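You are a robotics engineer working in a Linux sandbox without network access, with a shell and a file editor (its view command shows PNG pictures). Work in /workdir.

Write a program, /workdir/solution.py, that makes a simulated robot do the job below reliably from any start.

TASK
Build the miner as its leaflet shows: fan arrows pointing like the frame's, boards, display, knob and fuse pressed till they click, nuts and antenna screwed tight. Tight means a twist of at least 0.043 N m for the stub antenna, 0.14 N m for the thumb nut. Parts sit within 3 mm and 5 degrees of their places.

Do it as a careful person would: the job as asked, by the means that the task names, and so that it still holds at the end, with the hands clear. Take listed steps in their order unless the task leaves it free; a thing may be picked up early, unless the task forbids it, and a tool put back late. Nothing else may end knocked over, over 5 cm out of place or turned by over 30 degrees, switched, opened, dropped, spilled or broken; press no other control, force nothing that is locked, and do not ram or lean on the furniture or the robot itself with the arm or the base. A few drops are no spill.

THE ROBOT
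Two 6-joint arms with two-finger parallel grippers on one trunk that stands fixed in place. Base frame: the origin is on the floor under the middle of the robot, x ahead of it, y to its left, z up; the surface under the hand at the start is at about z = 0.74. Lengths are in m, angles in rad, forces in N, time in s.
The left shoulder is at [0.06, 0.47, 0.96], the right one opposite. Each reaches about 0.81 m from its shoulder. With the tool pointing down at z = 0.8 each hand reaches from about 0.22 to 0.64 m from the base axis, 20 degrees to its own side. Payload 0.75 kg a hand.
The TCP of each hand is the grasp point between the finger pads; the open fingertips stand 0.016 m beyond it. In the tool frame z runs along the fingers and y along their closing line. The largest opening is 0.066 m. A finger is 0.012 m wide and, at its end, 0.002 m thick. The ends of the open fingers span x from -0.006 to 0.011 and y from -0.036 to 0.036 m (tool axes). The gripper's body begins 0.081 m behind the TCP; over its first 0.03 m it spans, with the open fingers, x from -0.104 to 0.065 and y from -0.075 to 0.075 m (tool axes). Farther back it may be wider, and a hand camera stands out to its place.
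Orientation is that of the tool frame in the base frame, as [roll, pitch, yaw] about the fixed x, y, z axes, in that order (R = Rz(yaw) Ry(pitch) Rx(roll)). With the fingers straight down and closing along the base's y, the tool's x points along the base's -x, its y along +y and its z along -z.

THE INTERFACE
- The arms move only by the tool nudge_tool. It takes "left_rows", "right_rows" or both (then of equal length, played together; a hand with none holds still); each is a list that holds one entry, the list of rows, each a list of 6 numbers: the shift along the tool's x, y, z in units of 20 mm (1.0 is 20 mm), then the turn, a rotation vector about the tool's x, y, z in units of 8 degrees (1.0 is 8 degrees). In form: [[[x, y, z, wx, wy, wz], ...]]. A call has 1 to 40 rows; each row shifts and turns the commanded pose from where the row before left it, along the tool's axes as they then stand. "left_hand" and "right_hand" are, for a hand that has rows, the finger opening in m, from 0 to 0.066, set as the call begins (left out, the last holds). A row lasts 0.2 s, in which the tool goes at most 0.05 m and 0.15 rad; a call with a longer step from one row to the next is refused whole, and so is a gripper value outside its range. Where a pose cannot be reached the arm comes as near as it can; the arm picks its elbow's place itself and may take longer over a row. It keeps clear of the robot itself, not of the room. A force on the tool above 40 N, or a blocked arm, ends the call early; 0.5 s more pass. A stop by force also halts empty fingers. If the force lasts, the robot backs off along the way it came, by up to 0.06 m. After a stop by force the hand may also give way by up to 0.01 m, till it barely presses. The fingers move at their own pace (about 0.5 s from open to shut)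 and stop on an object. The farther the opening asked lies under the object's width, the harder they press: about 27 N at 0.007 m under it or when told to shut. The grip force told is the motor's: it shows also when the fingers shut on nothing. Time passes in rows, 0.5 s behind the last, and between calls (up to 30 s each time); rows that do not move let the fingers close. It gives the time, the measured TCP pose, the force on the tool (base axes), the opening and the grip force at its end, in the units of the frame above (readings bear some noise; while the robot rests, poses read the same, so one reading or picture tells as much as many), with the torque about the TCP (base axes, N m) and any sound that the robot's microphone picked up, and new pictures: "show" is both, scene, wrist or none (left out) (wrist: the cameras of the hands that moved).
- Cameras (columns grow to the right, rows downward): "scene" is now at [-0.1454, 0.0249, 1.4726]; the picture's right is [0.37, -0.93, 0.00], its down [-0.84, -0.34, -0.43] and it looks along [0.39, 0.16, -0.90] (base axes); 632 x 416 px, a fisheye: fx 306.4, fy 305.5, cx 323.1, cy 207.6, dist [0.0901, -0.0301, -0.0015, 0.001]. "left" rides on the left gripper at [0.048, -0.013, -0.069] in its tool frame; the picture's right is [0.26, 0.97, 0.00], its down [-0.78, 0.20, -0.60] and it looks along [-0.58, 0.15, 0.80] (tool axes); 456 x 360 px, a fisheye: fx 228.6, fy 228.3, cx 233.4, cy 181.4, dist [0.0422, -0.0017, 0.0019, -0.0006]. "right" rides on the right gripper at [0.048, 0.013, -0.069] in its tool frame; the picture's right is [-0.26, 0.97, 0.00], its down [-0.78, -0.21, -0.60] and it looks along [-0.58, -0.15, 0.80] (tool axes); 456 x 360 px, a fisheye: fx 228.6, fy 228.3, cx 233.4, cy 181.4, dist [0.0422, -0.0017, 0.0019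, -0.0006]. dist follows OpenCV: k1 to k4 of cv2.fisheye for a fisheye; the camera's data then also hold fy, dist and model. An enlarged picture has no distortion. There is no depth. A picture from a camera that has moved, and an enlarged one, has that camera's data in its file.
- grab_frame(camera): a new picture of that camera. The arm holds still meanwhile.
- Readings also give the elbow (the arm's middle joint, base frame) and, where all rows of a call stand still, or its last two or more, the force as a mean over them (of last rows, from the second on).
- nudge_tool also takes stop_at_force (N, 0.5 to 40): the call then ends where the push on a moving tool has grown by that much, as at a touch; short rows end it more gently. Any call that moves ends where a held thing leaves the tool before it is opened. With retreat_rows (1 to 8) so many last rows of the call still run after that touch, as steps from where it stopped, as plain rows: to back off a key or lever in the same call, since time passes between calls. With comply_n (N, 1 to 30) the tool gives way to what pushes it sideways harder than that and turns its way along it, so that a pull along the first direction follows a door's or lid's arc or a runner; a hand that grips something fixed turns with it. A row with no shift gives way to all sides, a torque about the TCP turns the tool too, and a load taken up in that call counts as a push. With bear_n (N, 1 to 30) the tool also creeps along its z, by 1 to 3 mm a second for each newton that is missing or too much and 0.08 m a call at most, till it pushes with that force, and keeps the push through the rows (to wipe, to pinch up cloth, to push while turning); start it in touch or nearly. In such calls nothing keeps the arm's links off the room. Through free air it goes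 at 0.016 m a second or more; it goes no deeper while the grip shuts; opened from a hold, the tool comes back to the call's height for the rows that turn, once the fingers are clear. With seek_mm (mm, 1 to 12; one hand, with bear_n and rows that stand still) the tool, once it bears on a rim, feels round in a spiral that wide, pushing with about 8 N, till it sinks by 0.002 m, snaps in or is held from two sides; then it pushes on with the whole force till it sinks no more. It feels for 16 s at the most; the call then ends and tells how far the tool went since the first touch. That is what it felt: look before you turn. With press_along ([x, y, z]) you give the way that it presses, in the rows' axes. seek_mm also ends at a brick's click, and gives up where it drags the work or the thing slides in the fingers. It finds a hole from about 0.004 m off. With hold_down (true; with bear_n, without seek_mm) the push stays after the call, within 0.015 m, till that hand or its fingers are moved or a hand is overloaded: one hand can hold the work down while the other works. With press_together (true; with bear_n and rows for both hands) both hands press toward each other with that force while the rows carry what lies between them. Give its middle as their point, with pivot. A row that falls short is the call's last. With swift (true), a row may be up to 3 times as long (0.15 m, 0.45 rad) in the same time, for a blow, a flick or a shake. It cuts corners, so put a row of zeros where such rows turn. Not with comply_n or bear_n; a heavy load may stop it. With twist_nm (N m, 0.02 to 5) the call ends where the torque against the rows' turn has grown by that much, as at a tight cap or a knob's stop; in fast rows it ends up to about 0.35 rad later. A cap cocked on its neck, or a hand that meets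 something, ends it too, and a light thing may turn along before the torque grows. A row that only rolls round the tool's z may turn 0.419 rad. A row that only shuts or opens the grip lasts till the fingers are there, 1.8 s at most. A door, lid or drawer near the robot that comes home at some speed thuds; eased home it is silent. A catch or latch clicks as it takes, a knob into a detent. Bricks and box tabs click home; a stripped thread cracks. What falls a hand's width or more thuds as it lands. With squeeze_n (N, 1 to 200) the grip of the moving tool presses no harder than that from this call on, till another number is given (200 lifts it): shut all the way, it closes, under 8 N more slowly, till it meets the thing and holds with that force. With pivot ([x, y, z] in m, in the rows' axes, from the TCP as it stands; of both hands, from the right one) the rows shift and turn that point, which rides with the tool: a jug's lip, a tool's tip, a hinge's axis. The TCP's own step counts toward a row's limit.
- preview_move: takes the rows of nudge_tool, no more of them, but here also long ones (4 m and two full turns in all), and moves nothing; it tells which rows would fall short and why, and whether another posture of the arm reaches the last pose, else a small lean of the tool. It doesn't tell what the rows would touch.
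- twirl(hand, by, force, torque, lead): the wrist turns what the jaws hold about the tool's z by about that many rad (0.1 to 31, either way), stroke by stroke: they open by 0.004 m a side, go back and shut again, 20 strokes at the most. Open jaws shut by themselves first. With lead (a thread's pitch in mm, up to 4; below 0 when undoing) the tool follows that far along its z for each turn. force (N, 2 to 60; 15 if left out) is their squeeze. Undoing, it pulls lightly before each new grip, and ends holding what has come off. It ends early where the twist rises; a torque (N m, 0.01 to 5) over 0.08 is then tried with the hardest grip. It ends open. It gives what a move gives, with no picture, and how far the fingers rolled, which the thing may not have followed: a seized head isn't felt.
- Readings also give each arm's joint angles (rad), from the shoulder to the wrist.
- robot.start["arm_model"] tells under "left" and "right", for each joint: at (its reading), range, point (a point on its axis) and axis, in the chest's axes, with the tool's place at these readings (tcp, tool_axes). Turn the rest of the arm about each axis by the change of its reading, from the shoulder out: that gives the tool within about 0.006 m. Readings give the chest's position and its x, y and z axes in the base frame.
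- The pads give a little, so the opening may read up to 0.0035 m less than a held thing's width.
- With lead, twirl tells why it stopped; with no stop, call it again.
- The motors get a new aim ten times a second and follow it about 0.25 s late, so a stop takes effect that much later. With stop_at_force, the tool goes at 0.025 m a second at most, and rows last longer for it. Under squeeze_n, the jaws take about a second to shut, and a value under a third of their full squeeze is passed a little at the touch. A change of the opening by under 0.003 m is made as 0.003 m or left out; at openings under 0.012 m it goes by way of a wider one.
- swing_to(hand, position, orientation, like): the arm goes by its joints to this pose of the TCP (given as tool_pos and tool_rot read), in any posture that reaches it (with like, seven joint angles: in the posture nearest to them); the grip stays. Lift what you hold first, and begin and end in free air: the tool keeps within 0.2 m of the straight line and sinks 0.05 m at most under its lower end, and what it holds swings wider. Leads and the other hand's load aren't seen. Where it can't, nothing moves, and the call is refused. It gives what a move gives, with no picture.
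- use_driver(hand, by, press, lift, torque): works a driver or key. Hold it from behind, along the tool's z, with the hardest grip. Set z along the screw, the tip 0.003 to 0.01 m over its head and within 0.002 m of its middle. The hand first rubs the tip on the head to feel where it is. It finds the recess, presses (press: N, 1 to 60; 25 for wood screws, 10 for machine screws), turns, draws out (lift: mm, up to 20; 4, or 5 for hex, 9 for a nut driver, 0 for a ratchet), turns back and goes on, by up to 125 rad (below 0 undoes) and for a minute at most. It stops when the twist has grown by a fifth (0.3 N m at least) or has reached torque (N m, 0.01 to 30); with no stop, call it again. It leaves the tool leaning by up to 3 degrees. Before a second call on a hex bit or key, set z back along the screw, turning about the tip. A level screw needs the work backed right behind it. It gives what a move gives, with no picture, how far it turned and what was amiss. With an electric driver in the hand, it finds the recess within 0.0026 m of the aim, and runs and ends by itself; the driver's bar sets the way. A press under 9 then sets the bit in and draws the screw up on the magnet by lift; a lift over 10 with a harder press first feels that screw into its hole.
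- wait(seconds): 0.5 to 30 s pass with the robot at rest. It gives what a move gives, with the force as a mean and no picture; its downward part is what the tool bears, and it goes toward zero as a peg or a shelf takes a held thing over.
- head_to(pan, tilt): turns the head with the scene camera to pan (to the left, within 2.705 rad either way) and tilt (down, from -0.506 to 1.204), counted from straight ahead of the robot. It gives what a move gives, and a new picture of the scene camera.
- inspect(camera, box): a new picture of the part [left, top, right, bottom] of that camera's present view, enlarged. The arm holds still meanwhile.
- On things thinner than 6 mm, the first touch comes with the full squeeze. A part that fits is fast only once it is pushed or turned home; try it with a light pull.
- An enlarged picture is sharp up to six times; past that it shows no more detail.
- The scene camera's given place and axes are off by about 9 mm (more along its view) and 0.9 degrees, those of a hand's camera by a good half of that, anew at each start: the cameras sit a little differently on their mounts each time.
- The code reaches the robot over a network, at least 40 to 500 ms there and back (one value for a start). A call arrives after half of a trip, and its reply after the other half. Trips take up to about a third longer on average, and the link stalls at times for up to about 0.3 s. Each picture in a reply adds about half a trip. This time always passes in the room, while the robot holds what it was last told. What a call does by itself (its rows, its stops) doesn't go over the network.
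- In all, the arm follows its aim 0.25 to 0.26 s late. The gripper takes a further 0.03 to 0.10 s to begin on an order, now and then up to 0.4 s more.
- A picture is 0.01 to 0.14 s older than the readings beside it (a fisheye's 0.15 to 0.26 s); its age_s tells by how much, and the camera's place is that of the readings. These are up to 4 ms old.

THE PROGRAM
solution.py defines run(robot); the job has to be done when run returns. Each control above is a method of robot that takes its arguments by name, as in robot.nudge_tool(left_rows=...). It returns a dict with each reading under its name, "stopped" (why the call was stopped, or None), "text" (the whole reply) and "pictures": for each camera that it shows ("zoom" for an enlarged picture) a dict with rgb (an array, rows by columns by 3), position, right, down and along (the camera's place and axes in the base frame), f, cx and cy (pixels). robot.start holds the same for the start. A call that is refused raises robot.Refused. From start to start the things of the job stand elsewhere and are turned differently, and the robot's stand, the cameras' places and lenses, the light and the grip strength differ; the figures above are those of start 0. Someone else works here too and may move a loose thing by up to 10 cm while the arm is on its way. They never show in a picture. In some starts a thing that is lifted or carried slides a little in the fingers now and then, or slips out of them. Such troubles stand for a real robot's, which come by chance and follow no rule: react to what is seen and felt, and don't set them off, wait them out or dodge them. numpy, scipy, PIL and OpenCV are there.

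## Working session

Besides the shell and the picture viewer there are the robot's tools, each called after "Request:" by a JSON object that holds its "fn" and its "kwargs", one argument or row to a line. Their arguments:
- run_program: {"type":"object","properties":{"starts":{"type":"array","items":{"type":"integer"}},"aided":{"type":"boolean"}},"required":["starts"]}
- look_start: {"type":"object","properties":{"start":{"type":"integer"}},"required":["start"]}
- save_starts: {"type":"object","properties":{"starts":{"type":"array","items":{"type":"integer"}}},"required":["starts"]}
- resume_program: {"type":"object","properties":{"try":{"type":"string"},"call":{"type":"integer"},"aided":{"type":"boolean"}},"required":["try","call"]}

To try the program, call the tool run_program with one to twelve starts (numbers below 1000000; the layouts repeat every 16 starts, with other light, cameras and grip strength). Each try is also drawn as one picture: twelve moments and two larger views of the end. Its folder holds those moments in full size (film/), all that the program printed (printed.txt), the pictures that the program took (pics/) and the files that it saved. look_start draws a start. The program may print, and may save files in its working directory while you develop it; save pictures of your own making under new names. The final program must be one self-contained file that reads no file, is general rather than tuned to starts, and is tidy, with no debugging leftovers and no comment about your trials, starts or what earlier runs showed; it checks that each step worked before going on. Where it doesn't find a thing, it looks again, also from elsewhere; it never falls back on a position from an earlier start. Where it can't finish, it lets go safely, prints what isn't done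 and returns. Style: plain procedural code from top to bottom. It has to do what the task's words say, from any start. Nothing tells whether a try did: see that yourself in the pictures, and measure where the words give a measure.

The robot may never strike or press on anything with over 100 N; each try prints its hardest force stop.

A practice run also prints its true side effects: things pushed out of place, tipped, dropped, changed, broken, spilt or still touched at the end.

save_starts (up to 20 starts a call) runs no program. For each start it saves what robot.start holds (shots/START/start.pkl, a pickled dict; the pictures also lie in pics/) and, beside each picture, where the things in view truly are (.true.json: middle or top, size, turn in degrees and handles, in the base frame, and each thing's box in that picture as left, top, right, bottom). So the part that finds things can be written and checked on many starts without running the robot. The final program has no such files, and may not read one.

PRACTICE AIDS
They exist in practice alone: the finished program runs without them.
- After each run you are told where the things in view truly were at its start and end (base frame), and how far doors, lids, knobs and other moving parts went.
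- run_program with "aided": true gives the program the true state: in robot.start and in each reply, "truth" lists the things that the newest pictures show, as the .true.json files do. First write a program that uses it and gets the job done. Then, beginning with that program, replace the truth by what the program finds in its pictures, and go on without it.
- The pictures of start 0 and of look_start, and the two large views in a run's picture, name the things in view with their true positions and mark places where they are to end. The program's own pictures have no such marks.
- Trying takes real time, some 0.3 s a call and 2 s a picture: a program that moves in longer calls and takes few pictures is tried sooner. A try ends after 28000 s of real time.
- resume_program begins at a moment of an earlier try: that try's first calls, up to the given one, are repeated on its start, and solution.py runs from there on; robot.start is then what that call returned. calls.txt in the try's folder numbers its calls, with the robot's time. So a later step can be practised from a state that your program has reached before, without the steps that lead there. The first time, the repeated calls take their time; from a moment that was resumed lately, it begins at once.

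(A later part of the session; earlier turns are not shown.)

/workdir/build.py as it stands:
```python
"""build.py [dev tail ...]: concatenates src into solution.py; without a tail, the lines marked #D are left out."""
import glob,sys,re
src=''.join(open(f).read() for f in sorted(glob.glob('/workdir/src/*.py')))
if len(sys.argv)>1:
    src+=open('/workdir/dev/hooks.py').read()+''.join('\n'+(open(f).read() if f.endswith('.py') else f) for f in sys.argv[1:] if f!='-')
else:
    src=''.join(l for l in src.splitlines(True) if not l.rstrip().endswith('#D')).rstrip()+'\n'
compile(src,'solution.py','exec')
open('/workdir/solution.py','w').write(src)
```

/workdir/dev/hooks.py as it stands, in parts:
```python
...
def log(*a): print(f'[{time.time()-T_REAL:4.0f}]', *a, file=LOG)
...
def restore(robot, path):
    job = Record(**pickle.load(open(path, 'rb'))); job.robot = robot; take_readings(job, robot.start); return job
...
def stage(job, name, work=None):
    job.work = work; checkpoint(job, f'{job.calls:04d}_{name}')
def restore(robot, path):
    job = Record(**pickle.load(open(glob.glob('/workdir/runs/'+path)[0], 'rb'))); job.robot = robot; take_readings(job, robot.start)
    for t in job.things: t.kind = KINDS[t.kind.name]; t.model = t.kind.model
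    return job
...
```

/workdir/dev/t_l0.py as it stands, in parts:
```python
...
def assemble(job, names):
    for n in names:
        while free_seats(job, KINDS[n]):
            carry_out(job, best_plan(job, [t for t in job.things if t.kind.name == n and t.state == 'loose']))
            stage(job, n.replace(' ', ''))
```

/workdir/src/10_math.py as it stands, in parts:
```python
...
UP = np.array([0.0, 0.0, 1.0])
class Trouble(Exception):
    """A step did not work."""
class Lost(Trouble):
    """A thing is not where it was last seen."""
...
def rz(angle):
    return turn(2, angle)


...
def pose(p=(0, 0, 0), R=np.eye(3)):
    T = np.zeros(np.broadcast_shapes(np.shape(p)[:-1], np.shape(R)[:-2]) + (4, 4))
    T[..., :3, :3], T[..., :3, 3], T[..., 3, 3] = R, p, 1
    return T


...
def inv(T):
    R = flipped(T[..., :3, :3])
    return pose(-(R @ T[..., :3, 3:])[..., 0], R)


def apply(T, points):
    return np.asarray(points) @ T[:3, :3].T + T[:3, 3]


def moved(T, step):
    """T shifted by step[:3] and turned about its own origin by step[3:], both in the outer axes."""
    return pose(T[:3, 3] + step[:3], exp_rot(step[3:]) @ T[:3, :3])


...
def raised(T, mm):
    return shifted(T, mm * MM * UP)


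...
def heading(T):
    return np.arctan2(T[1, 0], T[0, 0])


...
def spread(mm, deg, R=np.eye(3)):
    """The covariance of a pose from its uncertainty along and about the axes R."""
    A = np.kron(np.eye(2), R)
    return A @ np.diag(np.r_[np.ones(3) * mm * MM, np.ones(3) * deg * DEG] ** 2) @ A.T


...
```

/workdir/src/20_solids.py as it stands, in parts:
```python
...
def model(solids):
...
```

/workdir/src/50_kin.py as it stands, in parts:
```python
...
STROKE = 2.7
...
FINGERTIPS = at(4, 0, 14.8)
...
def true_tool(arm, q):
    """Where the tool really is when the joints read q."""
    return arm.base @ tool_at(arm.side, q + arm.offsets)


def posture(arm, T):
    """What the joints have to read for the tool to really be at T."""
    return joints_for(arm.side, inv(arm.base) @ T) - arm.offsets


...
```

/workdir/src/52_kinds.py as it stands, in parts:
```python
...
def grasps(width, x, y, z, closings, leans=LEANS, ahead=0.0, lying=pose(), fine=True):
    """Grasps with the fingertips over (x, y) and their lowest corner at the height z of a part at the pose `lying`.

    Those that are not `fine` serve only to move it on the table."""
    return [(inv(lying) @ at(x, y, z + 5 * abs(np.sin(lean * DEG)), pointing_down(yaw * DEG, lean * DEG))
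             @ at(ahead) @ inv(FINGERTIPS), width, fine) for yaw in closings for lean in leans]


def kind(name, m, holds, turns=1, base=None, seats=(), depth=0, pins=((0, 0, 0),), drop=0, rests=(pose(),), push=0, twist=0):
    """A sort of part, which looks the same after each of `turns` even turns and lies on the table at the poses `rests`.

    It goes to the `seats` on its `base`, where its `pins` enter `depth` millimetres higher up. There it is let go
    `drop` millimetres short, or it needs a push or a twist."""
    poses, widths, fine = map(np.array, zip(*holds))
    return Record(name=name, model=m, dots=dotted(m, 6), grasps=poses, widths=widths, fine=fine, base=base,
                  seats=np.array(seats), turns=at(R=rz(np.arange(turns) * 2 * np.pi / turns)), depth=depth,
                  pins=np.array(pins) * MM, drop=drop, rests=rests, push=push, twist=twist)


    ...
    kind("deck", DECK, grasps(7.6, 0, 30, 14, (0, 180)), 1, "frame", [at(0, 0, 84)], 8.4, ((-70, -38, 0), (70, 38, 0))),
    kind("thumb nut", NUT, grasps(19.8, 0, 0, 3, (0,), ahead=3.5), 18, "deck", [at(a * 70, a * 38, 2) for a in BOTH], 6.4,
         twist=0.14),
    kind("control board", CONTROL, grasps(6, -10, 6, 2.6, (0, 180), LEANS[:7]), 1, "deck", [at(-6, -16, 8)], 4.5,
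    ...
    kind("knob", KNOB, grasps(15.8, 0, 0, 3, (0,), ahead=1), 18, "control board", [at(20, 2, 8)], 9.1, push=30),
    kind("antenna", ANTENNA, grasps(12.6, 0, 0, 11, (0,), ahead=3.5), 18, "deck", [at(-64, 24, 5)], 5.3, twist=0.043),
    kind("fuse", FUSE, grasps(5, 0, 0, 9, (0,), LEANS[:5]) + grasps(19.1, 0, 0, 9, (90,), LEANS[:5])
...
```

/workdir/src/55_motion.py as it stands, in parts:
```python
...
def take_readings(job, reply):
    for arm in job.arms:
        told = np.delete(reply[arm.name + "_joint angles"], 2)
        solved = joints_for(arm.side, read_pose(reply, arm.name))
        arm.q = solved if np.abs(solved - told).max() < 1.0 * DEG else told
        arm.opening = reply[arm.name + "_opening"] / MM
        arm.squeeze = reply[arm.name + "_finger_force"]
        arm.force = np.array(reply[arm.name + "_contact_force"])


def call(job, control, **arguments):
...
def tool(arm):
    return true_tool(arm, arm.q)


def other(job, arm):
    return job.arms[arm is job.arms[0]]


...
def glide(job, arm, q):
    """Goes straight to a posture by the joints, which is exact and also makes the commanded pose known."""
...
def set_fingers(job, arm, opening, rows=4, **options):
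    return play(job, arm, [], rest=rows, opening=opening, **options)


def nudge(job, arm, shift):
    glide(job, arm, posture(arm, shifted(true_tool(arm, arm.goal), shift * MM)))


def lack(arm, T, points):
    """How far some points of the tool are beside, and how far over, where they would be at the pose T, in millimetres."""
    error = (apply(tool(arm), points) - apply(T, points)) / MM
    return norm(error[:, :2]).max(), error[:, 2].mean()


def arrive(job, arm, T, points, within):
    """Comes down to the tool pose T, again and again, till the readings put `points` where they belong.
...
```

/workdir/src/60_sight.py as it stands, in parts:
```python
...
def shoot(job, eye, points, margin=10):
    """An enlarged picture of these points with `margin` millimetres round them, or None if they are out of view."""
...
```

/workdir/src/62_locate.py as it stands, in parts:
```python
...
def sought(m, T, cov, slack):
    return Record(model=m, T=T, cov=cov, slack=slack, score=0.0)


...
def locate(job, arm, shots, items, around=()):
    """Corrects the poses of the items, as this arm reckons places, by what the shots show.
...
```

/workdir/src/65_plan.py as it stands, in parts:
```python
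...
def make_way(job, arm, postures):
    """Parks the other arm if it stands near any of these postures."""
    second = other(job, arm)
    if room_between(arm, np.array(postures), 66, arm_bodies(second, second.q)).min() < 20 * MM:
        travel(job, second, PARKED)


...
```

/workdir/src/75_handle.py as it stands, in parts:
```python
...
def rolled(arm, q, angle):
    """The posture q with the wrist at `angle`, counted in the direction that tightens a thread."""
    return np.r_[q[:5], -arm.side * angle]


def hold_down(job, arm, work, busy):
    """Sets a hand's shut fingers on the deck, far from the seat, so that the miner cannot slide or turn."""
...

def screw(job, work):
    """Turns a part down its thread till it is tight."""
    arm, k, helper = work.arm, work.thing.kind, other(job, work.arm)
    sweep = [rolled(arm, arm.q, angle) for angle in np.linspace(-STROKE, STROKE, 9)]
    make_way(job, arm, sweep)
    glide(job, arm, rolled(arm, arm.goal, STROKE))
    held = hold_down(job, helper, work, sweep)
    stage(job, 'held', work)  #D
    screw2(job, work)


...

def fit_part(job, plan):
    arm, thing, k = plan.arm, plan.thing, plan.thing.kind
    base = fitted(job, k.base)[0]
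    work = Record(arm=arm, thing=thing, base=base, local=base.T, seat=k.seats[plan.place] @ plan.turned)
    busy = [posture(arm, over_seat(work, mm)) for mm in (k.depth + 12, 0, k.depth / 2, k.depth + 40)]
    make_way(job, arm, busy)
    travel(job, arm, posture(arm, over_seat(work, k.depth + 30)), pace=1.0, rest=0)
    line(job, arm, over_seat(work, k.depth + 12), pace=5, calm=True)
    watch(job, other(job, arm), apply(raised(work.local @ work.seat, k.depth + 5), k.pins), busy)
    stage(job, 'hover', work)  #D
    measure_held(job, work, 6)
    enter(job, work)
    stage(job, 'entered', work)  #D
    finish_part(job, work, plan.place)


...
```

```bash
cd /workdir
python3 - <<'EOF'
p='src/75_handle.py'; s=open(p).read()
old=s[s.index('def screw('):s.index('def fit_part(')]
new='''def grip_again(job, work, angle):
    """Lets go of a part that is on its thread, turns the wrist back to `angle` and takes it in the middle of the pads."""
    arm, k = work.arm, work.thing.kind
    seen = pose((*(tool(arm) @ arm.grip)[:2, 3], (work.local @ work.seat)[2, 3]))
    set_fingers(job, arm, arm.width + 16, rows=2)
    part = sought(k.model, raised(seen, max(k.run - work.turned, 0) * k.pitch / (2 * np.pi)), spread((3, 3, 0.7), 0.3), 8)
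    locate(job, arm, [shoot(job, arm.eye, apply(part.T, k.model.outline), 14)], [part])
    if part.score < 0.35:
        raise Lost("the %s is not on its thread" % k.name)
    T = pose((*part.T[:2, 3], seen[2, 3]), rz(heading(true_tool(arm, rolled(arm, arm.q, angle))))) @ k.grasps[0]
    glide(job, arm, posture(arm, moved(T, arm.bias)))
    aside, over = lack(arm, T, FINGERTIPS[None, :3, 3])
    if aside > 1.5 or not -1.2 < over < 2:
        arrive(job, arm, T, FINGERTIPS[None, :3, 3], 1.2)
    set_fingers(job, arm, 0, rows=3)
    arm.grip = inv(k.grasps[0])
    if arm.opening < arm.width - 3:
        raise Lost("the fingers missed the %s" % k.name)


def stroke(job, work):
    """Turns the gripped part on, in short steps once it may get snug. Tells whether it resisted or made the fingers slip."""
    arm, k = work.arm, work.thing.kind
    while (angle := -arm.side * arm.goal[5]) < STROKE - 0.1:
        step = min(STROKE - angle, max(k.run - 3 - work.turned, 0.4))
        glide(job, arm, rolled(arm, arm.goal, angle + step))
        work.turned += step
        twist = job.twists[arm.name]
        log('    turned', round(work.turned, 1), twist, arm.opening, arm.force)  #D
        if work.turned < k.run - 2.9:
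            work.idle.append(twist)
        elif twist > np.median(work.idle) + job.factor * k.twist or arm.opening < arm.width - 2.2:
            return True
    return False


def screw(job, work):
    """Turns a part down its thread till it has resisted a good deal more than its twist in two grips running."""
    arm, k, helper = work.arm, work.thing.kind, other(job, work.arm)
    sweep = [rolled(arm, arm.q, angle) for angle in np.linspace(-STROKE, STROKE, 9)]
    make_way(job, arm, sweep)
    work.turned, work.idle, firm = 0.0, [0.04], 0
    stroke(job, work)
    hold_down(job, helper, work, sweep)
    arm.held = None
    stage(job, 'held', work)  #D
    while firm < 2 and work.turned < k.run + 22:
        grip_again(job, work, -STROKE if firm == 0 else -arm.side * arm.q[5] - 0.8 if -arm.side * arm.q[5] > -1.8 else -STROKE)
        firm = firm + 1 if stroke(job, work) else 0
    set_fingers(job, arm, arm.width + 16, rows=2)
    nudge(job, helper, 30 * UP)
    if firm < 2:
        raise Trouble("the %s does not get tight" % k.name)


'''
s=s.replace(old,new).replace("-STROKE if firm == 0 else -arm.side * arm.q[5] - 0.8 if -arm.side * arm.q[5] > -1.8 else -STROKE","max(-arm.side * arm.q[5] - 1.6, -STROKE) if firm else -STROKE").replace("job.twists[arm.name]","arm.twist")
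open(p,'w').write(s)
p='src/55_motion.py'; s=open(p).read()
s=s.replace('''_contact_force"])
''','''_contact_force"])
        arm.twist = reply[arm.name + "_torque"][2]
''')
open(p,'w').write(s)
p='src/52_kinds.py'; s=open(p).read()
s=s.replace('ahead=3.5','ahead=1.5').replace('push=0, twist=0):','push=0, twist=0,\n         run=0, pitch=0.8):').replace('push=push, twist=twist)','push=push, twist=twist, run=run, pitch=pitch)')
s=s.replace('twist=0.14)','twist=0.14, run=36)').replace('twist=0.043)','twist=0.043, run=12)')
open(p,'w').write(s)
EOF
cat > /tmp/t.py <<'EOF'
@guarded
def run(robot):
    job = restore(robot, '038*/cp_0517*'); job.factor = 1.2
    assemble(job, ['thumb nut', 'control board', 'display', 'knob'])
EOF
python3 build.py dev/t_l0.py /tmp/t.py; cat > dev/lg.sh <<'EOF'
#!/bin/bash
# lg.sh RUN [egrep -v pattern] [width]: compact log
f=$(ls -d /workdir/runs/$1* | tail -1)/log.txt
grep -Ev "${2:-checkpoint|lower|watch|locate}" $f | sed -E 's/np.float64\(([-0-9]*\.[0-9]{0,2})[0-9e-]*\)/\1/g; s/([0-9]\.[0-9]{2})[0-9]+/\1/g; s/ +/ /g; s/\[ /[/g' | awk '/ (arrive|descend) /{n=split($0,a," "); printf "%s%s", (p?" ":"   a "), a[n]; p=1; next} / turned [0-9]/{split($0,a," "); printf "%s%s:%s", (p?" ":"   t "), a[3], a[4]; p=1; next} {if(p)print ""; p=0; print}' | cut -c1-${3:-170}
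EOF
```

```text
(no output)
```

Request:
{"fn": "resume_program", "kwargs": {
  "try": "038_start0",
  "call": 517
}}

```text
start 0: the program ran to its end; ended at 1494 s after 117 calls; force stops 0; side effects: none; picture: runs/051_start0/film.png
truly, at the start (base frame, m): miner frame middle [0.415, 0.1, 0.786], turned -90.0 degrees; case fan middle [0.554, 0.406, 0.77], turned -65.0 degrees; case fan middle [0.279, 0.442, 0.77], turned -6.0 degrees; fan guard middle [0.402, 0.287, 0.78], turned -96.0 degrees; fan guard middle [0.43, 0.285, 0.78], turned -96.0 degrees; copper bus bar middle [0.508, -0.003, 0.744], turned 111.0 degrees; copper bus bar middle [0.516, 0.052, 0.744], turned -116.0 degrees; side panel middle [0.457, 0.282, 0.784], turned -96.0 degrees; side panel middle [0.485, 0.279, 0.784], turned -96.0 degrees; top deck middle [0.47, -0.131, 0.766], turned -95.0 degrees; hash board middle [0.213, 0.251, 0.78], turned -103.0 degrees; hash board middle [0.248, 0.243, 0.78], turned -103.0 degrees; hash board middle [0.283, 0.235, 0.78], turned -103.0 degrees; thumb nut middle [0.458, -0.375, 0.746], turned -81.0 degrees; thumb nut middle [0.565, -0.134, 0.746], turned 134.0 degrees; control board middle [0.36, -0.132, 0.748], turned 22.0 degrees
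truly, at the end (base frame, m): miner frame middle [0.261, 0.039, 0.786], turned 74.0 degrees; case fan middle [0.244, -0.025, 0.784], turned 75.0 degrees; fan guard middle [0.283, 0.116, 0.789], turned 165.0 degrees; fan guard middle [0.239, -0.039, 0.789], turned -16.0 degrees; side panel middle [0.224, 0.049, 0.785], turned 74.0 degrees; side panel middle [0.299, 0.028, 0.785], turned 75.0 degrees; top deck middle [0.261, 0.039, 0.838], turned 74.0 degrees; hash board middle [0.286, 0.032, 0.786], turned 74.0 degrees; hash board middle [0.244, 0.044, 0.786], turned 74.0 degrees; thumb nut middle [0.279, -0.039, 0.833], turned -46.0 degrees; thumb nut middle [0.565, -0.134, 0.746], turned 134.0 degrees; control board middle [0.36, -0.132, 0.748], turned 22.0 degrees; display module middle [0.61, -0.321, 0.744], turned 60.0 degrees; speed knob middle [0.524, 0.153, 0.747], turned 121.0 degrees; fuse middle [0.254, -0.146, 0.743], turned 98.0 degrees; stub antenna middle [0.612, -0.207, 0.768], turned -111.0 degrees
<run_path>.Lost: the deck is not where it was
```

```bash
cd /workdir && dev/lg.sh 051 'checkpoint|watch|locate' 400
```

```text
[4] PLAN thumb nut right grasp 0 cost 0.0 None
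   a 0.9 0.6
[10] gripped thumb nut 18.8 of 19.8 26.8 [0.06 -0.59 -0.07 0.11 -0.08 -0.07]
[18] grip change [-0.53 0.16 1.82 -0.13 -1.07 -0.21] on seat [0.58 0.84 19.44 -0.05 -1.21 -0.27]
   a 0.8 0.5
[21] poke 0 (1.05, 4.46) [-0.3 -3.7 7.2]
[24] grip change [0.21 0.04 -0.16 -0.02 -0.24 -0.12] on seat [-0.91 -0.24 4.42 -0.04 0.07 -0.19]
[24] poked 0.94 -1.97
   t 5.4:0.07
[34] hold down [-0.18 -0.68 -0.71] 11.40
   a 0.8 10.8:0.09 0.1 16.2:0.08 0.9 21.6:0.03 0.1 27.0:0.05 0.4 32.3:0.07 0.2 33.0:0.1 33.4:0.11 33.8:0.08 34.2:0.07 34.6:0.07 35.0:0.05 35.4:0.06 35.8:0.07 36.2:0.06 36.6:0.13 37.0:0.1 37.4:0.07 37.7:0.07 0.3 1.1 0.5 38.1:0.1 38.5:0.11 38.9:0.16 39.3:0.14 39.7:0.21 40.1:0.2 40.5:0.29 0.6 40.9:0.13 41.3:0.16 41.7:0.23 42.1:0.29
[202] ERROR line 1596, in measure < line 1784, in finish_part < line 1770, in fit_part < line 1792, in carry_out < line 1896, in assemble < line 1902, in run < line 1870, in run :: <run_path>.Lost: the deck is not where it was
```

```bash
cd /workdir; ls; wc -l src/*.py dev/*.py
```

```text
build.py
dev
pics
runs
shots
solution.py
src
start0
   139 src/10_math.py
   100 src/20_solids.py
   132 src/30_models.py
   206 src/40_vision.py
    79 src/50_kin.py
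    54 src/52_kinds.py
   179 src/55_motion.py
    99 src/60_sight.py
    51 src/62_locate.py
   161 src/65_plan.py
    74 src/70_start.py
   185 src/72_choose.py
   352 src/75_handle.py
    18 dev/an1.py
     9 dev/an2.py
    10 dev/an3.py
    95 dev/base0.py
    15 dev/cal1.py
    31 dev/cal2.py
    23 dev/calset.py
    24 dev/errmodel.py
     7 dev/fing1.py
    17 dev/fing2.py
    32 dev/fing3.py
    12 dev/fit_board.py
    12 dev/fit_frame.py
    62 dev/hooks.py
   108 dev/lib.py
    20 dev/mont.py
   102 dev/pmodels.py
    24 dev/r1.py
    32 dev/reach1.py
    19 dev/rect.py
    18 dev/sag.py
    86 dev/sfm.py
    11 dev/sh.py
    28 dev/survey.py
    19 dev/t_cal.py
    21 dev/t_fan.py
    32 dev/t_ins.py
    23 dev/t_l0.py
    15 dev/t_steer.py
  2736 total
```

```bash
cd /workdir; cat src/75_handle.py
```

```text
# ---------------------------------------------------------------- picking up and setting down

def on_table(k, T):
    """The pose in which a thing seen at T rests on the bare table, or T itself if it lies on something."""
    for rest in k.rests:
        for turned in k.turns[:2]:
            upright = T @ inv(rest @ turned)
            if tilt(upright) < 3 * DEG and abs(upright[2, 3] - TABLE) < 4 * MM:
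                return pose((*upright[:2, 3], TABLE), rz(heading(upright))) @ rest @ turned
    return T


def look_at(job, arm, thing):
    """Where a loose thing is, by the camera of the hand that is over it."""
    level = 0.7 if not thing.kind.rests or on_table(thing.kind, thing.T) is not thing.T else 2.5
    shot, T = shoot(job, arm.eye, apply(thing.T, thing.model.outline), 9), thing.T
    for slack in (12, 4) if shot else ():
        item = sought(thing.model, T, spread((slack / 2, slack / 2, 1.5), (level, level, slack / 2)), slack)
        locate(job, arm, [shot], [item], known_things(job, [thing]))
        T = item.T
        if slack < 5 and item.score > 0.42:
            return T
    raise Lost("the %s is not where it was" % thing.kind.name)


def widest_opening(job, arm, T, width, skip, most=20):
    """How wide the fingers may be opened about a thing at the tool pose T."""
    scene = obstacles(job, skip)
    openings = [min(o, 66) for o in np.linspace(width + most, least_opening(width), 4)]
    rooms = [distances(carried(T, hand_dots(arm.side, round(o))[0]), scene).min() for o in openings]
    return next((o for o, room in zip(openings, rooms) if room > min(4 * MM, rooms[-1] - 0.5 * MM)), openings[-1])


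def way_out(T):
    """The direction nearest to straight up in which the fingers slide off a thing."""
    return unit(UP - T[2, 1] * T[:3, 1])


def descend(job, arm, T, height, opening):
    """Brings the open fingers down round a thing to the tool pose T, after lining them up `height` over it."""
    way, tips = way_out(T), FINGERTIPS[:3, 3] + np.array([[-10, 0, 0], [10, 0, 0]]) * MM
    line(job, arm, shifted(T, (height + 10) * MM * way), opening=opening)
    arm.bias = np.zeros(6)
    arrive(job, arm, shifted(T, height * MM * way), tips, 1.2)
    for k in range(3):
        glide(job, arm, posture(arm, moved(T, arm.bias)))
        aside, over = lack(arm, T, tips)
        log('    descend', k, round(over, 1), round(aside, 1))  #D
        if k == 2 or (aside < 1.6 and -1.2 < over < 0.9):
            return
        arm.bias = np.clip(arm.bias + 0.8 * gap(tool(arm), T), -MOST_BIAS, MOST_BIAS)
        nudge(job, arm, height * way)


def pick(job, plan):
    arm, thing, k = plan.arm, plan.thing, plan.thing.kind
    grasp, width, height = k.grasps[plan.grasp], k.widths[plan.grasp], clearance(thing)
    thing.T = thing.T @ plan.start
    T = thing.T @ grasp
    over = posture(arm, shifted(T, height * MM * way_out(T)))
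    make_way(job, arm, [over, posture(arm, T)])
    travel(job, arm, over, calm=True, opening=widest_opening(job, arm, true_tool(arm, over), width, [], 45))
    seen = look_at(job, arm, thing)
    shift, thing.T = gap(thing.T, seen), on_table(k, seen)
    if len(k.turns) > 2:
        seen = pose(seen[:3, 3], thing.T[:3, :3] @ rz(-shift[5]))
    elif not k.rests:
        seen = pose(seen[:3, 3], rz(heading(seen)))
    T = seen @ grasp
    opening = widest_opening(job, arm, thing.T @ grasp, width, [thing])
    descend(job, arm, T, height - 15, opening)
    actual = gap(pose(), inv(T) @ tool(arm))
    set_fingers(job, arm, 0)
    log('  gripped', k.name, round(arm.opening, 1), 'of', width, arm.squeeze, mmdeg(actual))  #D
    if not width - 4.5 < arm.opening < width + 1.5:
        let_go(job, arm, opening, height)
        raise Lost("the fingers missed the %s" % k.name)
    arm.held, arm.width, thing.state = thing, width, "held"
    arm.grip = inv(grasp @ moved(pose(), actual * (1, 0, 1, 0, 1, 0)))
    line(job, arm, raised(true_tool(arm, arm.goal), 38), pace=6)


def let_go(job, arm, opening, height):
    arm.held = None
    set_fingers(job, arm, opening, rows=3)
    line(job, arm, shifted(tool(arm), height * MM * way_out(tool(arm))), pace=6)


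def in_hand(arm):
    return sought(arm.held.model, tool(arm) @ arm.grip, spread((2, 1, 2), (1, 3, 1), tool(arm)[:3, :3]), 6)


def set_down(job, arm, spot):
    thing = arm.held
    over = posture(arm, raised(spot, 28) @ inv(arm.grip))
    make_way(job, arm, [over, posture(arm, spot @ inv(arm.grip))])
    travel(job, arm, over, pace=1.0, calm=True)
    part = in_hand(arm)
    shots = [shoot(job, eye, apply(part.T, thing.model.outline)) for eye in (arm.eye, job.head)]
    locate(job, arm, [s for s in shots if s], [part])
    if part.score > 0.4:
        arm.grip = inv(tool(arm)) @ part.T
    T = spot @ inv(arm.grip)
    sunk = max(0, (true_tool(arm, arm.goal) - tool(arm))[2, 3] / MM)
    line(job, arm, raised(T, 6 + sunk), raised(T, sunk - 4), pace=4)
    line(job, arm, raised(T, -3), pace=2)
    thing.T, thing.state = pose((*(tool(arm) @ arm.grip)[:2, 3], spot[2, 3]), spot[:3, :3]), "loose"
    let_go(job, arm, widest_opening(job, arm, T, arm.width, [thing], 14), clearance(thing))


# ---------------------------------------------------------------- fitting a part

def move_assembly(job, base, T):
    """Takes over a new sighting of one fitted thing for all of them."""
    frame = T @ inv(base.T) @ job.frame.T
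    change = pose((*frame[:2, 3], TABLE), rz(heading(frame))) @ inv(job.frame.T)
    for thing in job.things:
        if thing.state == "fitted":
            thing.T = change @ thing.T


def measure(job, work, part, slack):
    """Looks at a part and at its seat with all three cameras. Gives the part's pose on the seat."""
    k, base = work.thing.kind, work.base
    mouth = raised(work.local @ work.seat, min(k.depth, max(0, (part.T - work.local @ work.seat)[2, 3] / MM)))
    points = np.vstack([apply(part.T, k.model.outline), apply(mouth, k.model.outline[::2])])
    shots = [shoot(job, eye, points, 26) for eye in (other(job, work.arm).eye, job.head, work.arm.eye)]
    target = sought(base.model, work.local, spread((slack / 2, slack / 2, 1.2), (0.4, 0.4, slack / 5)), slack)
    change = work.local @ inv(base.T)
    around = [(t.model, change @ t.T) for t in job.things if t.state == "fitted" and t is not base and t is not work.thing]
    for _ in range(2):
        locate(job, work.arm, [s for s in shots if s], [part, target], around)
        if max(norm(item.step[:3]) / MM + norm(item.step[3:]) / DEG for item in (part, target)) < 2.5:
            break
        part.slack = target.slack = 3
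    if target.score < 0.4:
        raise Lost("the %s is not where it was" % base.kind.name)
    move_assembly(job, base, target.T)
    work.local = target.T
    return inv(work.local @ work.seat) @ part.T


def measure_held(job, work, slack):
    arm = work.arm
    part = in_hand(arm)
    placed_at = measure(job, work, part, slack)
    if part.score < 0.33:
        raise Trouble("the %s is not seen in the hand" % work.thing.kind.name)
    log('  grip change', mmdeg(gap(pose(), inv(tool(arm) @ arm.grip) @ part.T)), 'on seat', mmdeg(gap(pose(), placed_at)))  #D
    if len(work.thing.kind.turns) > 2:
        upright = (tool(arm) @ arm.grip)[:3, :3]
        turned = log_rot(upright.T @ part.T[:3, :3])
        part.T = pose(part.T[:3, 3], upright @ exp_rot(turned * (1, 1, 0) * (norm(turned[:2]) > 3 * DEG)))
    arm.grip = inv(tool(arm)) @ part.T
    return placed_at


def over_seat(work, mm):
    """The tool pose that holds the part so high over its seat."""
    return raised(work.local @ work.seat, mm) @ inv(work.arm.grip)


def pin_errors(k, placed_at):
    """How far the worst pin is beside its place, and how high the highest is over it, in millimetres."""
    error = (apply(placed_at, k.pins) - k.pins) / MM
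    return norm(error[:, :2]).max(), error[:, 2].max()


def enter(job, work):
    """Lines the held part up over its seat and dips it in, gently and as often as it takes."""
    arm, k = work.arm, work.thing.kind
    arm.bias, dip = np.zeros(6), 4.5 if k.depth > 20 else 3
    for attempt in range(9):
        T = over_seat(work, k.depth + 2.5)
        arrive(job, arm, T, apply(arm.grip, k.pins), 0.5)
        nudge(job, arm, ((T - tool(arm))[2, 3] / MM - 2.5 - dip) * UP)
        log('  poke', attempt, pin_errors(k, inv(work.local @ work.seat) @ tool(arm) @ arm.grip), arm.force)  #D
        aside, height = pin_errors(k, measure_held(job, work, 3))
        log('  poked', aside, height - k.depth)  #D
        if aside < min(1.8, 0.2 + 0.8 * (k.depth - height)) and height < k.depth - 0.8:
            return
        nudge(job, arm, 8 * UP)
    raise Trouble("the %s does not go in" % k.name)


def lower(job, work, height):
    """Slides the held part down in its guides. Gives how much it lacks of being `height` over its seat."""
    arm = work.arm
    while True:
        left = (tool(arm) - over_seat(work, height))[2, 3] / MM
        step = min(left, 22)
        if left < 0.6:
            return left
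        glide(job, arm, posture(arm, moved(over_seat(work, height + left - step - 0.5), arm.bias)))
        rest = (tool(arm) - over_seat(work, height))[2, 3] / MM
        log('  lower', round(left, 1), '->', round(rest, 1), mmdeg(gap(over_seat(work, height), tool(arm))), arm.force)  #D
        if step == left or rest > left - step + 5:
            return rest


def press(job, arm, most):
    """Pushes down, harder and harder, till it clicks."""
    q, clicked = arm.q.copy(), False
    for force in np.arange(10, most + 1, 6):
        start = tool(arm)[2, 3]
        reply = bear(job, arm, posture(arm, raised(true_tool(arm, q), (start - true_tool(arm, q)[2, 3]) / MM)), -force * UP, rest=2)
        clicked = "snap" in reply["text"] or "click" in reply["text"]
        log('  press', force, mmdeg(gap(true_tool(arm, q), tool(arm))), arm.force, clicked)  #D
        if clicked or reply["stopped"]:
            break
    if arm.sure:
        arm.goal, arm.lead = posture(arm, raised(true_tool(arm, q), (tool(arm) - true_tool(arm, q))[2, 3] / MM)), np.zeros(6)
        bear(job, arm, arm.goal, 0 * UP)
    return clicked


def rolled(arm, q, angle):
    """The posture q with the wrist at `angle`, counted in the direction that tightens a thread."""
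    return np.r_[q[:5], -arm.side * angle]


def hold_down(job, arm, work, busy):
    """Sets a hand's shut fingers on the deck, far from the seat, so that the miner cannot slide or turn."""
    spots = apply(work.local, np.array([[57, 10, 2], [-57, -10, 2]]) * MM)
    spot = spots[norm(spots - (work.local @ work.seat)[:3, 3]).argmax()]
    yaw, lean = (a.ravel() * DEG for a in np.meshgrid(np.arange(0, 360, 15), np.arange(-45, 46, 15)))
    T = pose(spot + 5 * MM * np.abs(np.sin(lean))[:, None] * UP, pointing_down(yaw, lean)) @ inv(FINGERTIPS)
    cost = np.maximum(strain(arm, T), strain(arm, raised(T, 30)))
    T, cost = T[np.isfinite(cost)], cost[np.isfinite(cost)]
    room = arm_room(job, arm, posture(arm, raised(T, 10)), 0, busy) if len(T) else cost
    if not (room > 4 * MM).any():
        return False
    T = T[(cost + np.where(room > 4 * MM, (np.maximum(9 * MM - room, 0) / (3 * MM)) ** 2, np.inf)).argmin()]
    log('  hold down', T[:3, 2], room.max() / MM)  #D
    set_fingers(job, arm, 0, rows=2)
    travel(job, arm, posture(arm, raised(T, 30)))
    glide(job, arm, posture(arm, raised(T, 6)))
    glide(job, arm, posture(arm, raised(T, -2)))
    bear(job, arm, arm.q, -9 * UP)
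    return True


def grip_again(job, work, angle):
    """Lets go of a part that is on its thread, turns the wrist back to `angle` and takes it in the middle of the pads."""
    arm, k = work.arm, work.thing.kind
    seen = pose((*(tool(arm) @ arm.grip)[:2, 3], (work.local @ work.seat)[2, 3]))
    set_fingers(job, arm, arm.width + 16, rows=2)
    part = sought(k.model, raised(seen, max(k.run - work.turned, 0) * k.pitch / (2 * np.pi)), spread((3, 3, 0.7), 0.3), 8)
    locate(job, arm, [shoot(job, arm.eye, apply(part.T, k.model.outline), 14)], [part])
    if part.score < 0.35:
        raise Lost("the %s is not on its thread" % k.name)
    T = pose((*part.T[:2, 3], seen[2, 3]), rz(heading(true_tool(arm, rolled(arm, arm.q, angle))))) @ k.grasps[0]
    glide(job, arm, posture(arm, moved(T, arm.bias)))
    aside, over = lack(arm, T, FINGERTIPS[None, :3, 3])
    if aside > 1.5 or not -1.2 < over < 2:
        arrive(job, arm, T, FINGERTIPS[None, :3, 3], 1.2)
    set_fingers(job, arm, 0, rows=3)
    arm.grip = inv(k.grasps[0])
    if arm.opening < arm.width - 3:
        raise Lost("the fingers missed the %s" % k.name)


def stroke(job, work):
    """Turns the gripped part on, in short steps once it may get snug. Tells whether it resisted or made the fingers slip."""
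    arm, k = work.arm, work.thing.kind
    while (angle := -arm.side * arm.goal[5]) < STROKE - 0.1:
        step = min(STROKE - angle, max(k.run - 3 - work.turned, 0.4))
        glide(job, arm, rolled(arm, arm.goal, angle + step))
        work.turned += step
        twist = arm.twist
        log('    turned', round(work.turned, 1), twist, arm.opening, arm.force)  #D
        if work.turned < k.run - 2.9:
            work.idle.append(twist)
        elif twist > np.median(work.idle) + job.factor * k.twist or arm.opening < arm.width - 2.2:
            return True
    return False


def screw(job, work):
    """Turns a part down its thread till it has resisted a good deal more than its twist in two grips running."""
    arm, k, helper = work.arm, work.thing.kind, other(job, work.arm)
    sweep = [rolled(arm, arm.q, angle) for angle in np.linspace(-STROKE, STROKE, 9)]
    make_way(job, arm, sweep)
    work.turned, work.idle, firm = 0.0, [0.04], 0
    stroke(job, work)
    hold_down(job, helper, work, sweep)
    arm.held = None
    stage(job, 'held', work)  #D
    while firm < 2 and work.turned < k.run + 22:
        grip_again(job, work, max(-arm.side * arm.q[5] - 1.6, -STROKE) if firm else -STROKE)
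        firm = firm + 1 if stroke(job, work) else 0
    set_fingers(job, arm, arm.width + 16, rows=2)
    nudge(job, helper, 30 * UP)
    if firm < 2:
        raise Trouble("the %s does not get tight" % k.name)


def fit_part(job, plan):
    arm, thing, k = plan.arm, plan.thing, plan.thing.kind
    base = fitted(job, k.base)[0]
    work = Record(arm=arm, thing=thing, base=base, local=base.T, seat=k.seats[plan.place] @ plan.turned)
    busy = [posture(arm, over_seat(work, mm)) for mm in (k.depth + 12, 0, k.depth / 2, k.depth + 40)]
    make_way(job, arm, busy)
    travel(job, arm, posture(arm, over_seat(work, k.depth + 30)), pace=1.0, rest=0)
    line(job, arm, over_seat(work, k.depth + 12), pace=5, calm=True)
    watch(job, other(job, arm), apply(raised(work.local @ work.seat, k.depth + 5), k.pins), busy)
    stage(job, 'hover', work)  #D
    measure_held(job, work, 6)
    enter(job, work)
    stage(job, 'entered', work)  #D
    finish_part(job, work, plan.place)


def finish_part(job, work, place):
    arm, thing, k = work.arm, work.thing, work.thing.kind
    if k.twist:
        screw(job, work)
    else:
        lower(job, work, k.drop)
    if k.push:
        press(job, arm, k.push)
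    thing.T, thing.state, thing.place = work.base.T @ work.seat, "fitted", place
    let_go(job, arm, widest_opening(job, arm, over_seat(work, k.drop), arm.width, [thing], 12), max(clearance(thing), 40))
    part = sought(k.model, work.local @ work.seat, spread(2, 2), 5)
    placed_at = measure(job, work, part, 4)
    log('  FITTED', k.name, mmdeg(gap(pose(), placed_at)), round(part.score, 2))  #D


def carry_out(job, plan):
    log('PLAN', plan.thing.kind.name, plan.arm.name, 'grasp', plan.grasp, 'cost', round(plan.cost, 1), None if plan.spot is None else plan.spot[:2, 3])  #D
    pick(job, plan)
    if plan.spot is None:
        fit_part(job, plan)
    else:
        set_down(job, plan.arm, plan.spot)


def bring_frame(job):
    """Moves the frame to where both hands reach it, first clearing that place."""
    place, in_the_way = work_place(job)
    if place is None:
        return
    for thing in in_the_way:
        carry_out(job, ferry_plan(job, thing, resting_spots(thing.kind), lambda spots: handy(job, thing, spots), [(FRAME, place)]))
    carry_out(job, ferry_plan(job, job.frame, place[None], lambda spots: np.zeros(1)))
    job.frame.state = "fitted"


def handy(job, thing, spots):
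    return np.min([spot_costs(arm, thing, spots).min(1) for arm in job.arms], axis=0)
```

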